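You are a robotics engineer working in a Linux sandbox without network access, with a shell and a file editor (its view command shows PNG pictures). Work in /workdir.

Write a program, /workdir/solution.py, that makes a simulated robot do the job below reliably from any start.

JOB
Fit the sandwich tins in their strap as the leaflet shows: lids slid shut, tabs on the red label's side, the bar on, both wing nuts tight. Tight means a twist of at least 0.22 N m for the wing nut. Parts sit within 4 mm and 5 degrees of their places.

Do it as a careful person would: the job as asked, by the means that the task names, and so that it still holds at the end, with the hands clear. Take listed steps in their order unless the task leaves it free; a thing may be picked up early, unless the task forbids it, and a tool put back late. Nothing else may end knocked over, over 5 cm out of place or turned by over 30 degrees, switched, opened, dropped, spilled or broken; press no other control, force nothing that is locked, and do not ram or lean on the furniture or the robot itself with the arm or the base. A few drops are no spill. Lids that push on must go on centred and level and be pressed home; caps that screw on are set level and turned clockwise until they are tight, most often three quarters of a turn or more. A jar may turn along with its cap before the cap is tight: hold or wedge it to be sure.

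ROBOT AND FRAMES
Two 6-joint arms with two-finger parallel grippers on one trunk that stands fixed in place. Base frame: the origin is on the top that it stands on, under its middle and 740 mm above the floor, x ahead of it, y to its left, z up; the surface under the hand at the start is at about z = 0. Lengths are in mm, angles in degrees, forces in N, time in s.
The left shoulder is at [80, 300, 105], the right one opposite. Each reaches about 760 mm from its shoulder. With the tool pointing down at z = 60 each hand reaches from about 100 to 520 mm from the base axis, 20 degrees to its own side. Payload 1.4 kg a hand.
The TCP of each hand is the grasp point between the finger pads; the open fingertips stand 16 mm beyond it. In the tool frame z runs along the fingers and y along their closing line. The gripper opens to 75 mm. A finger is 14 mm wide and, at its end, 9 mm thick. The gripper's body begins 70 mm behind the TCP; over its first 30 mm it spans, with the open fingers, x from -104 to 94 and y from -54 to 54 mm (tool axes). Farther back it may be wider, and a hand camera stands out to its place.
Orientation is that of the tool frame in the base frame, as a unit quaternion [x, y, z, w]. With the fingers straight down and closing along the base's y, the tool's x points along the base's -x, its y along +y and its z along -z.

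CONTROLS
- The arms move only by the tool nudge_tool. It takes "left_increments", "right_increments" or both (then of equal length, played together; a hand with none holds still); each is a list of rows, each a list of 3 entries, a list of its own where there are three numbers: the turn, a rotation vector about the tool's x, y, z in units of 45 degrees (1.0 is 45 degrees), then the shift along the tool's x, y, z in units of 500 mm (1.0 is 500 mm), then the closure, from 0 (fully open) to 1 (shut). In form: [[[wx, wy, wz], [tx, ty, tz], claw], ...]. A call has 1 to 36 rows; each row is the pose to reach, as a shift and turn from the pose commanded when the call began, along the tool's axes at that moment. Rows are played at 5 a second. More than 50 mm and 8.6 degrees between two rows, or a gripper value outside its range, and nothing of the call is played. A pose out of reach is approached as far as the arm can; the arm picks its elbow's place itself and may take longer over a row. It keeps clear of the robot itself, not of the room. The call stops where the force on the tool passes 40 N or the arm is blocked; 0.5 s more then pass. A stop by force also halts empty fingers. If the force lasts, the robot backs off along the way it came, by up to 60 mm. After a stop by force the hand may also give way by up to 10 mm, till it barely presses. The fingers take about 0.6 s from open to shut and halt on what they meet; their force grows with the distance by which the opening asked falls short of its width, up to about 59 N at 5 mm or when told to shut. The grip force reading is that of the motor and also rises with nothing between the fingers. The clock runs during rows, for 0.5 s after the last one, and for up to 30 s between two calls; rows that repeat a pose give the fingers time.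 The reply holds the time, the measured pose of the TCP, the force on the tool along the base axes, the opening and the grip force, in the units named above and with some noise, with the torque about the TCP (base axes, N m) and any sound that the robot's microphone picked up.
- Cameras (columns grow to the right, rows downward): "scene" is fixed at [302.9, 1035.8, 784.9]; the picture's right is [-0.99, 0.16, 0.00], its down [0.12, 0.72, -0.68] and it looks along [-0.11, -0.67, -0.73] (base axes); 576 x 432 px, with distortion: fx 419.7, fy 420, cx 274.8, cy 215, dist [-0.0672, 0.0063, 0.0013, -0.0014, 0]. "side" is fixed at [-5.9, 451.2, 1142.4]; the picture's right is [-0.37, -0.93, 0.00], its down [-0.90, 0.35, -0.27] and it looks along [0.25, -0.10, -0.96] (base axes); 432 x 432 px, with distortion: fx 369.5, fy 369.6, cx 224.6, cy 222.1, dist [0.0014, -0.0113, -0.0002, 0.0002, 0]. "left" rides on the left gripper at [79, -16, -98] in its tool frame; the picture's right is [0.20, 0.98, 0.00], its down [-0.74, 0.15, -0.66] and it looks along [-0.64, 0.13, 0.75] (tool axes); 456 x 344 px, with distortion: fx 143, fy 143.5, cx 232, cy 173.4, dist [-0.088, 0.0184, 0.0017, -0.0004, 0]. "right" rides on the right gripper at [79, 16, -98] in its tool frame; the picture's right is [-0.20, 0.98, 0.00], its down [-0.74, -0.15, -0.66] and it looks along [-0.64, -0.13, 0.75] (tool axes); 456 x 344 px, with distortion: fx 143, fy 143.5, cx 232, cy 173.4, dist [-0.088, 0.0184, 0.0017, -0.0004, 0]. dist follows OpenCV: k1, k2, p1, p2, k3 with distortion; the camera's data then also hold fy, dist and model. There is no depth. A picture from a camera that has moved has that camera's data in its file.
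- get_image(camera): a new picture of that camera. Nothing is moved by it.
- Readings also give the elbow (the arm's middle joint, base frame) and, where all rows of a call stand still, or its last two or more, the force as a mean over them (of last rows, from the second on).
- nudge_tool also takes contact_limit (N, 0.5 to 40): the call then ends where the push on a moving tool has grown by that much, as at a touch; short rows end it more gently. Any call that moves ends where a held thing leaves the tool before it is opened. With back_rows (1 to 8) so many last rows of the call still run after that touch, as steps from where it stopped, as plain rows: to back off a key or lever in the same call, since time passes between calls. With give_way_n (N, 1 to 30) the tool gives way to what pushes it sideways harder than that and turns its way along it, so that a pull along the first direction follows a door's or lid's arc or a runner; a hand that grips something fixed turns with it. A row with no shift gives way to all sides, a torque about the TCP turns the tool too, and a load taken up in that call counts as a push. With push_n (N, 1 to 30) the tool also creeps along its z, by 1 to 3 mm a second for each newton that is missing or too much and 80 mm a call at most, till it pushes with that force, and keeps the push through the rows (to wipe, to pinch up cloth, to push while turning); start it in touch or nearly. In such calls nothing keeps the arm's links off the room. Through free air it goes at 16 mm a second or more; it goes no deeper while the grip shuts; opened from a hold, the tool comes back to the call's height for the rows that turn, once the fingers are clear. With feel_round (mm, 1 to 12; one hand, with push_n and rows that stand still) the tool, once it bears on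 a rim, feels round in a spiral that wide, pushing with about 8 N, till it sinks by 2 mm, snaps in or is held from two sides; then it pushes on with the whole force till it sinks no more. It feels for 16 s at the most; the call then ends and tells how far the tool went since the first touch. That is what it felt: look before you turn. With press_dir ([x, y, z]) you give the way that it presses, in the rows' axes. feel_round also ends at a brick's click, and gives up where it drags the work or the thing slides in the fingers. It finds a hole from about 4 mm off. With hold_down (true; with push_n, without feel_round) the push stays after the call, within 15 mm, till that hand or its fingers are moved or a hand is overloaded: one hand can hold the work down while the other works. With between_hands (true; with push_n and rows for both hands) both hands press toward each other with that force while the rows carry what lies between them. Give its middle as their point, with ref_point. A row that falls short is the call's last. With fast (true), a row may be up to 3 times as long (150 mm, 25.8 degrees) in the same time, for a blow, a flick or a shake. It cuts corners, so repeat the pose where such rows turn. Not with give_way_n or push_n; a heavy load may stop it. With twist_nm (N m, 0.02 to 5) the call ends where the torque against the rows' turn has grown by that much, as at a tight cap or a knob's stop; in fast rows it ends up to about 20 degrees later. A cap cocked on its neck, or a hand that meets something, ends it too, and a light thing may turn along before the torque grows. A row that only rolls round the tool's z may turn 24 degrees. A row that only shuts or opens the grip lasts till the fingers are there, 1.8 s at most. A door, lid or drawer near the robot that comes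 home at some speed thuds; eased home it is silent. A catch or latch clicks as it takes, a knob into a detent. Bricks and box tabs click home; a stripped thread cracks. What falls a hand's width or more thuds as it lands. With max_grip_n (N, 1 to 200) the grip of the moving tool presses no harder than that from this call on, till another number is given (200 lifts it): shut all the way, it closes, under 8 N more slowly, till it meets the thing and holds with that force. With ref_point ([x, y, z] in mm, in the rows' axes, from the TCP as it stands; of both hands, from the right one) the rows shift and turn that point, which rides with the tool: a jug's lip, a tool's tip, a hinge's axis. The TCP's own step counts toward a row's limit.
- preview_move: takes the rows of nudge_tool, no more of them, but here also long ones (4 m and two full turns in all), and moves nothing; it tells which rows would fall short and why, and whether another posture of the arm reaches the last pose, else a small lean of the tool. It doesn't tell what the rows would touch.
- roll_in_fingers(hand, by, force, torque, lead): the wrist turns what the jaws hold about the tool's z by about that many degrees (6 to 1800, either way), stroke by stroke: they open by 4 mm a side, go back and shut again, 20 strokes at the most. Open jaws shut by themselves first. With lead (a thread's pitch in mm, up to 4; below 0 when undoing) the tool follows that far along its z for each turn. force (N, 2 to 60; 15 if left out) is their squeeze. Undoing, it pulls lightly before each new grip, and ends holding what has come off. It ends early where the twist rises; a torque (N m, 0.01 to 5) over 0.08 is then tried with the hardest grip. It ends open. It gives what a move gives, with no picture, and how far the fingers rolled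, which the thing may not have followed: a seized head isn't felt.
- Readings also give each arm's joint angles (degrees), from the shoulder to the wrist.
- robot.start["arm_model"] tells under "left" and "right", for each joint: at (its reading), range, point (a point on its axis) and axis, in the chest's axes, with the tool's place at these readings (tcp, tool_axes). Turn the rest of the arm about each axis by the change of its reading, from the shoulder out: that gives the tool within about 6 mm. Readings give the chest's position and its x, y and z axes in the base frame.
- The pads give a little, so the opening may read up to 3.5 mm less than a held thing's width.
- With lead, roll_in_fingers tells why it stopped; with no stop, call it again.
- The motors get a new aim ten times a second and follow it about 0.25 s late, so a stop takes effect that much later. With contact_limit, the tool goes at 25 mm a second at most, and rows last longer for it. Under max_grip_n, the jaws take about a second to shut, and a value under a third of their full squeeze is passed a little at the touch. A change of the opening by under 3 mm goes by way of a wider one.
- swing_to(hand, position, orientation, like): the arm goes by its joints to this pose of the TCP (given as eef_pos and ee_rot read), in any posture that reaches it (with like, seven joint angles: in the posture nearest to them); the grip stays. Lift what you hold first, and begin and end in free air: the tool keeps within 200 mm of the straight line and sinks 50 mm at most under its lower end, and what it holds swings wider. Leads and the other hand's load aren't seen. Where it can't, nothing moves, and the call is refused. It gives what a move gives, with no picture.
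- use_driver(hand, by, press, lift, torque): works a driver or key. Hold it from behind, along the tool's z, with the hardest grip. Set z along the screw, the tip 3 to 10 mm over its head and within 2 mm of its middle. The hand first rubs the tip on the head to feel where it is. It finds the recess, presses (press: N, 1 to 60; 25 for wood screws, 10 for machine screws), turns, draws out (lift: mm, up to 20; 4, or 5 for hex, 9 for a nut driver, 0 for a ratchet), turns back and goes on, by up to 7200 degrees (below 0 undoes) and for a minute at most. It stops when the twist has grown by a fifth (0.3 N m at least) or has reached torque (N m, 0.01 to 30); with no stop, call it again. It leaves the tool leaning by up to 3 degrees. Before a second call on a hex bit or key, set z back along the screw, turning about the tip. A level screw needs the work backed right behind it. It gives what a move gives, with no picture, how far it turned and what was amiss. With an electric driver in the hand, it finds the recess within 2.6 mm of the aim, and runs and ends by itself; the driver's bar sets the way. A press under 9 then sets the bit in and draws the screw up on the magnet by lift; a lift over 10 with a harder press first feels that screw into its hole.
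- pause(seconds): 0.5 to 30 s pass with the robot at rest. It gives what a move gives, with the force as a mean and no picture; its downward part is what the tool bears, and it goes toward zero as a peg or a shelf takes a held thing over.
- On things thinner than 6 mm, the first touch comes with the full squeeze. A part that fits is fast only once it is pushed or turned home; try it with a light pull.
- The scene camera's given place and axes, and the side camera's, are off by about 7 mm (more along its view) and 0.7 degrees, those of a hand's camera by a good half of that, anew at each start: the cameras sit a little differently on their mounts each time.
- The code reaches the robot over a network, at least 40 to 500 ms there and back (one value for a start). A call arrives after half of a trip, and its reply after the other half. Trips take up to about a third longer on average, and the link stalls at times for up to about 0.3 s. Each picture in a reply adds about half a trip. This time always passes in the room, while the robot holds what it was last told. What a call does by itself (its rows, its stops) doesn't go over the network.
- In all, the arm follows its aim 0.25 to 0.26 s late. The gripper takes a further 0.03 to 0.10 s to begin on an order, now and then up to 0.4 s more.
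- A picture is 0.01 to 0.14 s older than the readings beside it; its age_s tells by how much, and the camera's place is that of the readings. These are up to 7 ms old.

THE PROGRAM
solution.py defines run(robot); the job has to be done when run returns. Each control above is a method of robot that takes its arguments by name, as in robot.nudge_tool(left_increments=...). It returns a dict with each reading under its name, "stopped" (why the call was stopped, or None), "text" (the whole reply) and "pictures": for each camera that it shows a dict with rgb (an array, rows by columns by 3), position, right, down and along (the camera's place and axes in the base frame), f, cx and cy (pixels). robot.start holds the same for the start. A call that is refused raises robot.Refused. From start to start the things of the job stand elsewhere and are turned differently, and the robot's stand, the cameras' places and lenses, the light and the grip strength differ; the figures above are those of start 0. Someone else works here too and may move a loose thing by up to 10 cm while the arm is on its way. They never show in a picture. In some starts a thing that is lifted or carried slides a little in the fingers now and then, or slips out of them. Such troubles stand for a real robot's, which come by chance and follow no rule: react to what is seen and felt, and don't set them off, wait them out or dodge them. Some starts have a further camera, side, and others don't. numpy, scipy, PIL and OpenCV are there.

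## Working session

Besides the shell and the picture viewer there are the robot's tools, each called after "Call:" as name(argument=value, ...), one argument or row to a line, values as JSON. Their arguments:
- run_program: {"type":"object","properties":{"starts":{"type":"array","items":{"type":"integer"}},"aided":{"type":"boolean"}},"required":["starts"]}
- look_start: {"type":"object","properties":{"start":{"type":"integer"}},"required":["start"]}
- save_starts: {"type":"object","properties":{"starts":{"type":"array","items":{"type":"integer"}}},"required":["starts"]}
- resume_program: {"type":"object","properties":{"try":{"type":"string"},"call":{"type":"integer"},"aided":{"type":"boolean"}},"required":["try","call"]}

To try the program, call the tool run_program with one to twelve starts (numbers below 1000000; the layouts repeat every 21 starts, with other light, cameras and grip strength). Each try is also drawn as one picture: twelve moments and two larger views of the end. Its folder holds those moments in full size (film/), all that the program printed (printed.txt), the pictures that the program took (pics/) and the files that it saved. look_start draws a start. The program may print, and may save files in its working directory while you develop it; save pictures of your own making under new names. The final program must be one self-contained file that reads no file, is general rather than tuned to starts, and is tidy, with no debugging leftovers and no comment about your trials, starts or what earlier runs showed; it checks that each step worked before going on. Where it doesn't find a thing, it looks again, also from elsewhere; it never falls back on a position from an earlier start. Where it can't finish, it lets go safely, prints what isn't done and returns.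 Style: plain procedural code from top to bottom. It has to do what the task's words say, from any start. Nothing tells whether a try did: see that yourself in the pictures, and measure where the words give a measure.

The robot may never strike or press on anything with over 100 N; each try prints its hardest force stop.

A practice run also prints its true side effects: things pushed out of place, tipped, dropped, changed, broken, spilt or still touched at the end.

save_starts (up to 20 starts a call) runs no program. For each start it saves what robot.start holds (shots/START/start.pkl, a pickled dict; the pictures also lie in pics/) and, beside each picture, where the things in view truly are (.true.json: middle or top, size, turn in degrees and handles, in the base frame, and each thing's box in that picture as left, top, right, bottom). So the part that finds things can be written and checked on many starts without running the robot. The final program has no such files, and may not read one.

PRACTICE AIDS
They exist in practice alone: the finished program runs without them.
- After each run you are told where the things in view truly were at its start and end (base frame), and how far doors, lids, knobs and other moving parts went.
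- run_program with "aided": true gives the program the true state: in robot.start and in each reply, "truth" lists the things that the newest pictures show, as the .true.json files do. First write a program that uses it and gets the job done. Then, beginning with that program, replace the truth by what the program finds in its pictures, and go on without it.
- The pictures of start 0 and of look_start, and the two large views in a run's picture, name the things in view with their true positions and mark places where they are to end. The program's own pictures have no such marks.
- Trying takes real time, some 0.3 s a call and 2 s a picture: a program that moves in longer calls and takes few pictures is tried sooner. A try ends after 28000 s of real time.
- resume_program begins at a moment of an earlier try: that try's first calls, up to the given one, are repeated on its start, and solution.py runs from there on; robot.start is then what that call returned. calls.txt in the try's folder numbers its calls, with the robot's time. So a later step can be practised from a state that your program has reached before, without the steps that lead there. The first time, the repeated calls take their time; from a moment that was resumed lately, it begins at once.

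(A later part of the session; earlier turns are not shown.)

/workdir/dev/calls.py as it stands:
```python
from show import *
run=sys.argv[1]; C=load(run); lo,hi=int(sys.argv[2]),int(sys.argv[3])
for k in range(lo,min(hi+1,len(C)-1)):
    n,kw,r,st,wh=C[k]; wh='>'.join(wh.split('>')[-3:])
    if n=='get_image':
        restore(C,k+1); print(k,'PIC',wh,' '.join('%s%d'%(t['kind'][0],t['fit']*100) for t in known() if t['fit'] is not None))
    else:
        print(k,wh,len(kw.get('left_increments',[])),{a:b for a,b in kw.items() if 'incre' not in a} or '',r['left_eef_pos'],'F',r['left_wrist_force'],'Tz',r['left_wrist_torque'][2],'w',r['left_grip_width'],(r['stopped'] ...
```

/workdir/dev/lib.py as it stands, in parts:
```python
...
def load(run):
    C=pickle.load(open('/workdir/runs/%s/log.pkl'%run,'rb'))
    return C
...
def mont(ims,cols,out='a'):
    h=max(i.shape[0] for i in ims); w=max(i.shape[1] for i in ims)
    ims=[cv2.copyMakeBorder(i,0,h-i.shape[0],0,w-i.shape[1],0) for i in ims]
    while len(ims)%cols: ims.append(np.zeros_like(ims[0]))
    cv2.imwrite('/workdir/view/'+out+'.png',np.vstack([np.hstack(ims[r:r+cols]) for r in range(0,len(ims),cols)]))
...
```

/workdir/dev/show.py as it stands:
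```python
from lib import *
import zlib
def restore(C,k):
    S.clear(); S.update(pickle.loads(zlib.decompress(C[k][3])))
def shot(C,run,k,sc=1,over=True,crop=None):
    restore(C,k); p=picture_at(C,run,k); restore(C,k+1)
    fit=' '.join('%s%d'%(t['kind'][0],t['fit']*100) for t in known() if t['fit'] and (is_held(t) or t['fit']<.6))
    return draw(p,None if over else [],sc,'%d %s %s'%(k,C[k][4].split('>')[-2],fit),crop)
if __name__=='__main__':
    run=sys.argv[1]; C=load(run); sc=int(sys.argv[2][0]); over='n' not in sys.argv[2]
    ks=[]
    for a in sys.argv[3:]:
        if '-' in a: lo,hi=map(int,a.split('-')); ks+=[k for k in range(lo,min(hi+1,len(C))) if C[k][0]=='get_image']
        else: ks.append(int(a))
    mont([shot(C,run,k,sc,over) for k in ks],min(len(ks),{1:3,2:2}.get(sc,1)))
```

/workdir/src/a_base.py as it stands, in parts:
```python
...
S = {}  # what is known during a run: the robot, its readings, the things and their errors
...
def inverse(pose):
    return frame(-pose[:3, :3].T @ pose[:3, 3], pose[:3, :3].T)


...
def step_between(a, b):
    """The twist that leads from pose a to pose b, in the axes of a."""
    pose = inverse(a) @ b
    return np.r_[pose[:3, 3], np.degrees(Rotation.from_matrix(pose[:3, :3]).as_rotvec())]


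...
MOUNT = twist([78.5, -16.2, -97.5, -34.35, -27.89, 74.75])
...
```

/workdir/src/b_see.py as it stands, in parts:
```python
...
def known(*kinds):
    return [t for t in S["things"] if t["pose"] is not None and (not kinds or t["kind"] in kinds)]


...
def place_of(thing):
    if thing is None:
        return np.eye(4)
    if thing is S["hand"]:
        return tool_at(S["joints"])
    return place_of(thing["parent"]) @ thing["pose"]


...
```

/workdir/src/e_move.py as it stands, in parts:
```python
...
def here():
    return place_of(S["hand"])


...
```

```bash
cd /workdir/dev && export OMP_NUM_THREADS=1; tail -9 ../runs/013_start8/log.txt | cut -c1-200; python calls.py 013_start9 65 99 | cut -c1-170; python - <<'E'
from show import *
ims=[]
for run,ks in(('013_start9',(77,81,92,94)),('013_start0',(74,78,84,86)),('013_start8',(74,78,88,90))):
    C=load(run)
    for k in ks:
        k=min(i for i in range(k,len(C)) if C[i][0]=='get_image')
        ims.append(shot(C,run,k,4,k>80,(180,125,290,205)))
mont(ims,4)
E
```

```text
#158   back -90.22 89.78 [ -0.    0.  -14.3  -0.   -0.1 -59.6] 0.64 [([336.0, 458.0, 72.0], 30.0, 0), ([167.0, 61.0, 11.0], -57.0, 0)] [([335.0, 278.0, 39.0], -90.0, 0)]
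#161 stroke 11 [  0.9  -1.  -14.2   0.1  -0.1 -58.8] ([0.7, 0.8, 1.2], [-0.01, -0.05, 0.06], 33.8) None
#164   back -89.61 90.39 [  0.   -0.1 -14.4   0.   -0.1 -58.4] 0.66 [([336.0, 458.0, 72.0], -148.0, 0), ([167.0, 61.0, 11.0], -57.0, 0)] [([335.0, 278.0, 39.0], -90.0, 0)]
#167   !  stopped in row 6 (left hand): the torque grew by the amount asked; the commanded pose is now the measured one ['stopped in row 6 (left hand): the torque grew by the amount asked; the command
#167 stroke 12 [  0.7  -0.1 -14.7  -0.1   0.4  94.6] ([0.5, -0.7, 0.9], [0.03, -0.02, -0.03], 34.0) stopped in row 6 (left hand): the torque grew by the amount asked; the commanded
#168   seen [ -0.2  -0.5 -15.   -0.2   0.6  95. ] 0.64 0.66 [([336.0, 458.0, 72.0], -174.0, 0), ([167.0, 61.0, 11.0], -57.0, 0)] [([336.0, 278.0, 39.0], -90.0, 0)]
#169   pause [0.0, 0.0, -0.02]
#170   pause [-0.02, -0.02, -0.04]
#173   back 64.68 64.69 [ -0.1  -0.1 -15.4  -0.1  -0.2  97. ] 0.61 [([336.0, 458.0, 72.0], -174.0, 0), ([167.0, 61.0, 11.0], -57.0, 0)] [([336.0, 278.0, 39.0], -90.0, 0)]
65 fetch>pick>set_opening 4  [197.5, 343.2, 54.1] F [0.3, 0.9, 0.4] Tz 0.0 w 27.9 
66 fetch>pick>travel 4  [201.7, 346.3, 53.2] F [-1.8, -0.5, -0.2] Tz -0.02 w 27.9 
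67 PIC pick>locate>look n76
68 fetch>pick>set_opening 4  [201.8, 346.3, 53.3] F [-1.3, 0.3, 0.8] Tz 0.03 w 27.9 
69 fetch>pick>travel 3  [197.5, 348.0, 55.9] F [0.9, 0.0, 0.6] Tz 0.0 w 27.9 
70 PIC pick>locate>look n71
71 fetch>pick>move 1  [199.7, 345.8, 47.3] F [-0.8, -0.5, 0.3] Tz 0.0 w 27.9 
72 PIC fetch>pick>look s74 t85 t83 b83 n71
73 fetch>pick>ease 2 {'contact_limit': 6.0} [199.8, 346.8, 39.5] F [-0.3, 0.6, 0.2] Tz 0.03 w 27.9 
74 PIC fetch>pick>look s74 t84 t82 b84 n64
75 fetch>pick>ease 4 {'contact_limit': 6.0} [198.7, 347.0, 26.1] F [-1.4, 0.1, 1.5] Tz 0.02 w 27.9 
76 PIC fetch>pick>look s76 t83 t83 b83 n62
77 fetch>pick>ease 2 {'contact_limit': 6.0} [199.1, 346.8, 19.8] F [-0.8, 0.9, 4.1] Tz -0.01 w 27.9 
78 PIC fetch>pick>look s76 t83 t83 b83 n63
79 fetch>pick>set_opening 4 {'max_grip_n': 30} [199.5, 347.0, 19.8] F [-0.1, 0.7, 4.5] Tz 0.0 w 13.5 
80 fetch>pick>move 3  [199.5, 347.7, 44.7] F [-0.1, -0.3, -2.5] Tz 0.0 w 13.5 
81 PIC pick>see_held>look n71
82 travel 9  [334.4, 476.1, 128.0] F [-0.8, -1.1, -1.6] Tz -0.02 w 13.5 
83 PIC see_held>look s60 t80 t72 t84 t79 b83 n60
84 move 2  [334.9, 477.1, 112.7] F [-0.6, -0.2, -1.0] Tz 0.05 w 13.5 
85 PIC home_in>look s63 t78 t76 t83 t77 b85 n67
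86 home_in>ease 2 {'contact_limit': 6.0} [332.9, 478.4, 107.2] F [0.2, 0.1, 1.1] Tz -0.02 w 13.5 
87 PIC home_in>look s64 t80 t79 t82 t78 b86 n62
88 home_in>ease 1 {'contact_limit': 6.0} [332.9, 478.5, 104.7] F [0.4, 0.3, 0.2] Tz 0.05 w 13.5 
89 PIC home_in>look s64 t80 t79 t82 t78 b86 n67
90 home_in>ease 1 {'contact_limit': 6.0} [333.9, 476.7, 105.4] F [-0.1, 0.6, -1.1] Tz 0.01 w 13.5 
91 PIC home_in>look s62 t78 t80 t82 t76 b85 n66
92 home_in>ease 1 {'contact_limit': 6.0} [333.5, 476.8, 105.5] F [0.9, 0.3, 0.3] Tz 0.0 w 13.5 
93 ease 4 {'contact_limit': 3} [333.2, 477.9, 96.2] F [-0.6, 0.4, -0.6] Tz -0.01 w 13.5 stopped in row 4 (left hand): the force on the tool changed 
94 PIC look s64 t80 t80 t77 b86 n67
95  30 {'twist_nm': 0.3} [332.4, 482.7, 98.0] F [0.7, -0.1, 5.8] Tz 0.0 w 13.5 
96 PIC look s77 t85 t72 t79 l83 l84 l85 l83 b65 n73
97 set_opening 4  [331.0, 482.7, 96.9] F [0.0, 0.5, 0.5] Tz 0.0 w 49.6 
98 PIC look s73 t85 t72 t80 l81 l83 l82 l85 b75 n46Traceback (most recent call last):
  File "<stdin>", line 7, in <module>
  File "/workdir/dev/show.py", line 8, in shot
    return draw(p,None if over else [],sc,'%d %s %s'%(k,C[k][4].split('>')[-2],fit),crop)
                                                        ~~~~~~~~~~~~~~~~~~^^^^
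IndexError: list index out of range
```

View /workdir/view/a.png

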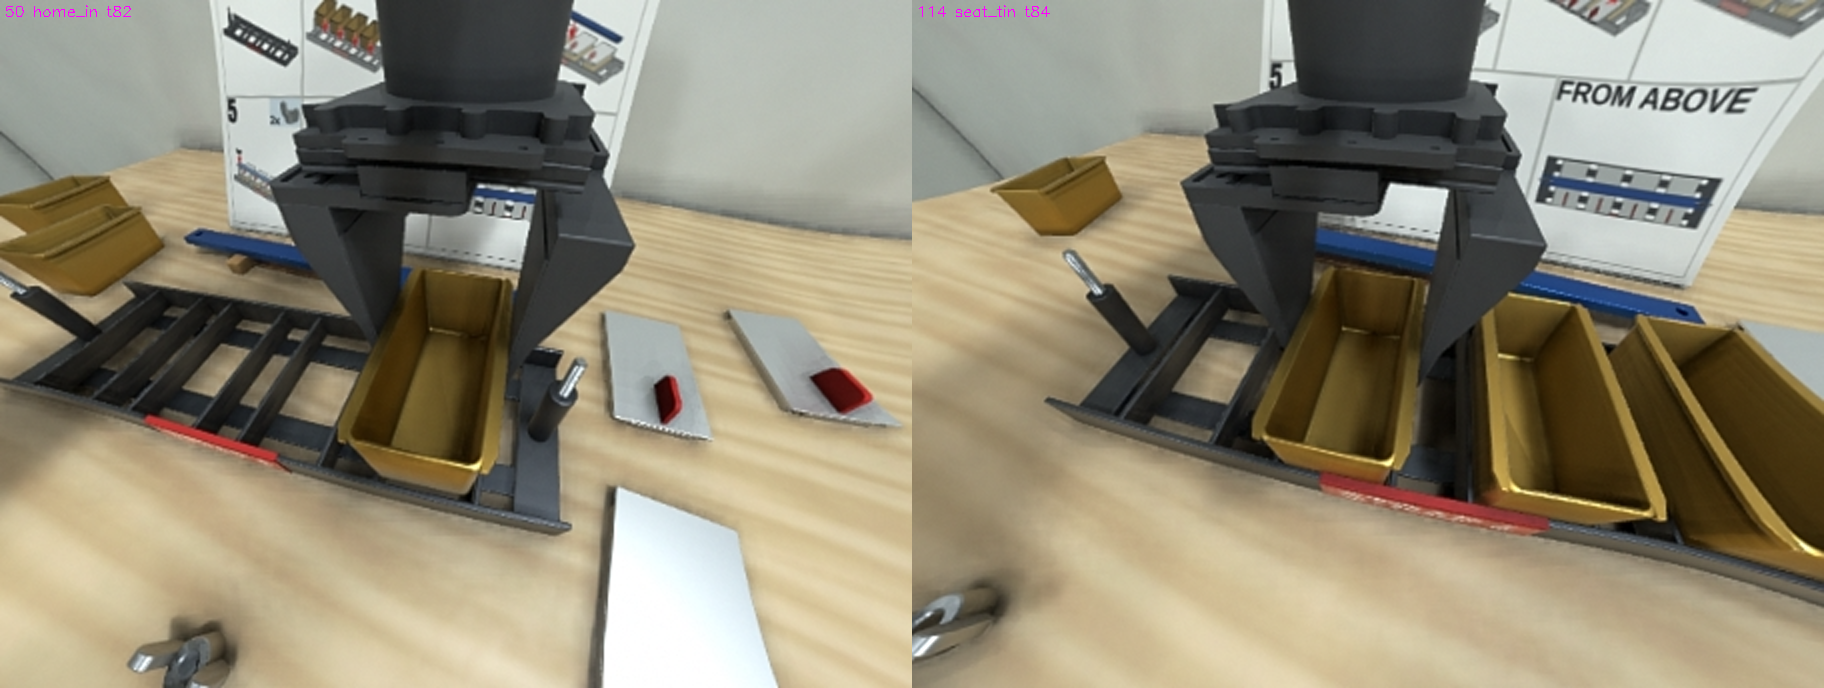

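```bash
cd /workdir/dev && export OMP_NUM_THREADS=1; sed -i "s/C\[k\]\[4\].split('>')\[-2\]/C[k][4].split('>')[-2:][0]/" show.py; python - <<'E'
from show import *
ims=[]
for run,ks in(('013_start9',(77,81,91,94)),('013_start0',(74,78,84,86)),('013_start8',(74,78,88,90))):
    C=load(run)
    for k in ks:
        k=min(i for i in range(k,len(C)) if C[i][0]=='get_image')
        ims.append(shot(C,run,k,4,True,(180,125,290,205)))
        n=[t for t in known('nut') if t['fit']][0]; print(run,k,(inverse(here())@place_of(n))[:3,3],step_between(MOUNT,S['camera']['pose']),here()[2,3])
mont(ims,4)
E
```

```text
013_start9 78 [ 0.68  0.36 16.96] [-0.61 -1.04 -0.93  0.12 -0.14 -0.1 ] 16.961187287445043
013_start9 81 [ 2.   -0.41 22.11] [-0.6  -1.03 -0.93  0.12 -0.15 -0.09] 41.8740198470404
013_start9 91 [-0.23 -0.57 21.37] [-0.62 -1.02 -0.98  0.13 -0.13 -0.1 ] 101.83862270491016
013_start9 94 [-1.18 -0.59 21.59] [-0.61 -1.02 -0.99  0.13 -0.13 -0.11] 92.49432690893663
013_start0 75 [ 0.3   0.69 18.75] [-1.34 -1.02 -1.49  0.09  0.   -0.19] 18.752976723841396
013_start0 78 [-0.66 -0.38 19.71] [-1.29 -1.01 -1.5   0.09 -0.01 -0.17] 43.56245086058727
013_start0 84 [-1.61 -0.49 20.47] [-1.26 -1.01 -1.52  0.1  -0.03 -0.18] 101.25820809578514
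013_start0 86 [-1.16 -0.62 20.69] [-1.26 -1.01 -1.51  0.1  -0.03 -0.18] 94.29900859723975
013_start8 75 [-0.02  0.07 23.52] [ 2.99  0.38  3.54 -0.34  0.09 -0.09] 23.520143462989747
013_start8 78 [-0.29  0.11 22.79] [ 2.98  0.38  3.54 -0.34  0.1  -0.09] 47.405360168486524
013_start8 88 [ 0.66  0.17 21.54] [ 3.04  0.39  3.54 -0.33  0.07 -0.1 ] 102.28584915784604
013_start8 90 [ 1.1   0.14 21.13] [ 3.04  0.39  3.54 -0.33  0.07 -0.1 ] 91.34811142055048
```

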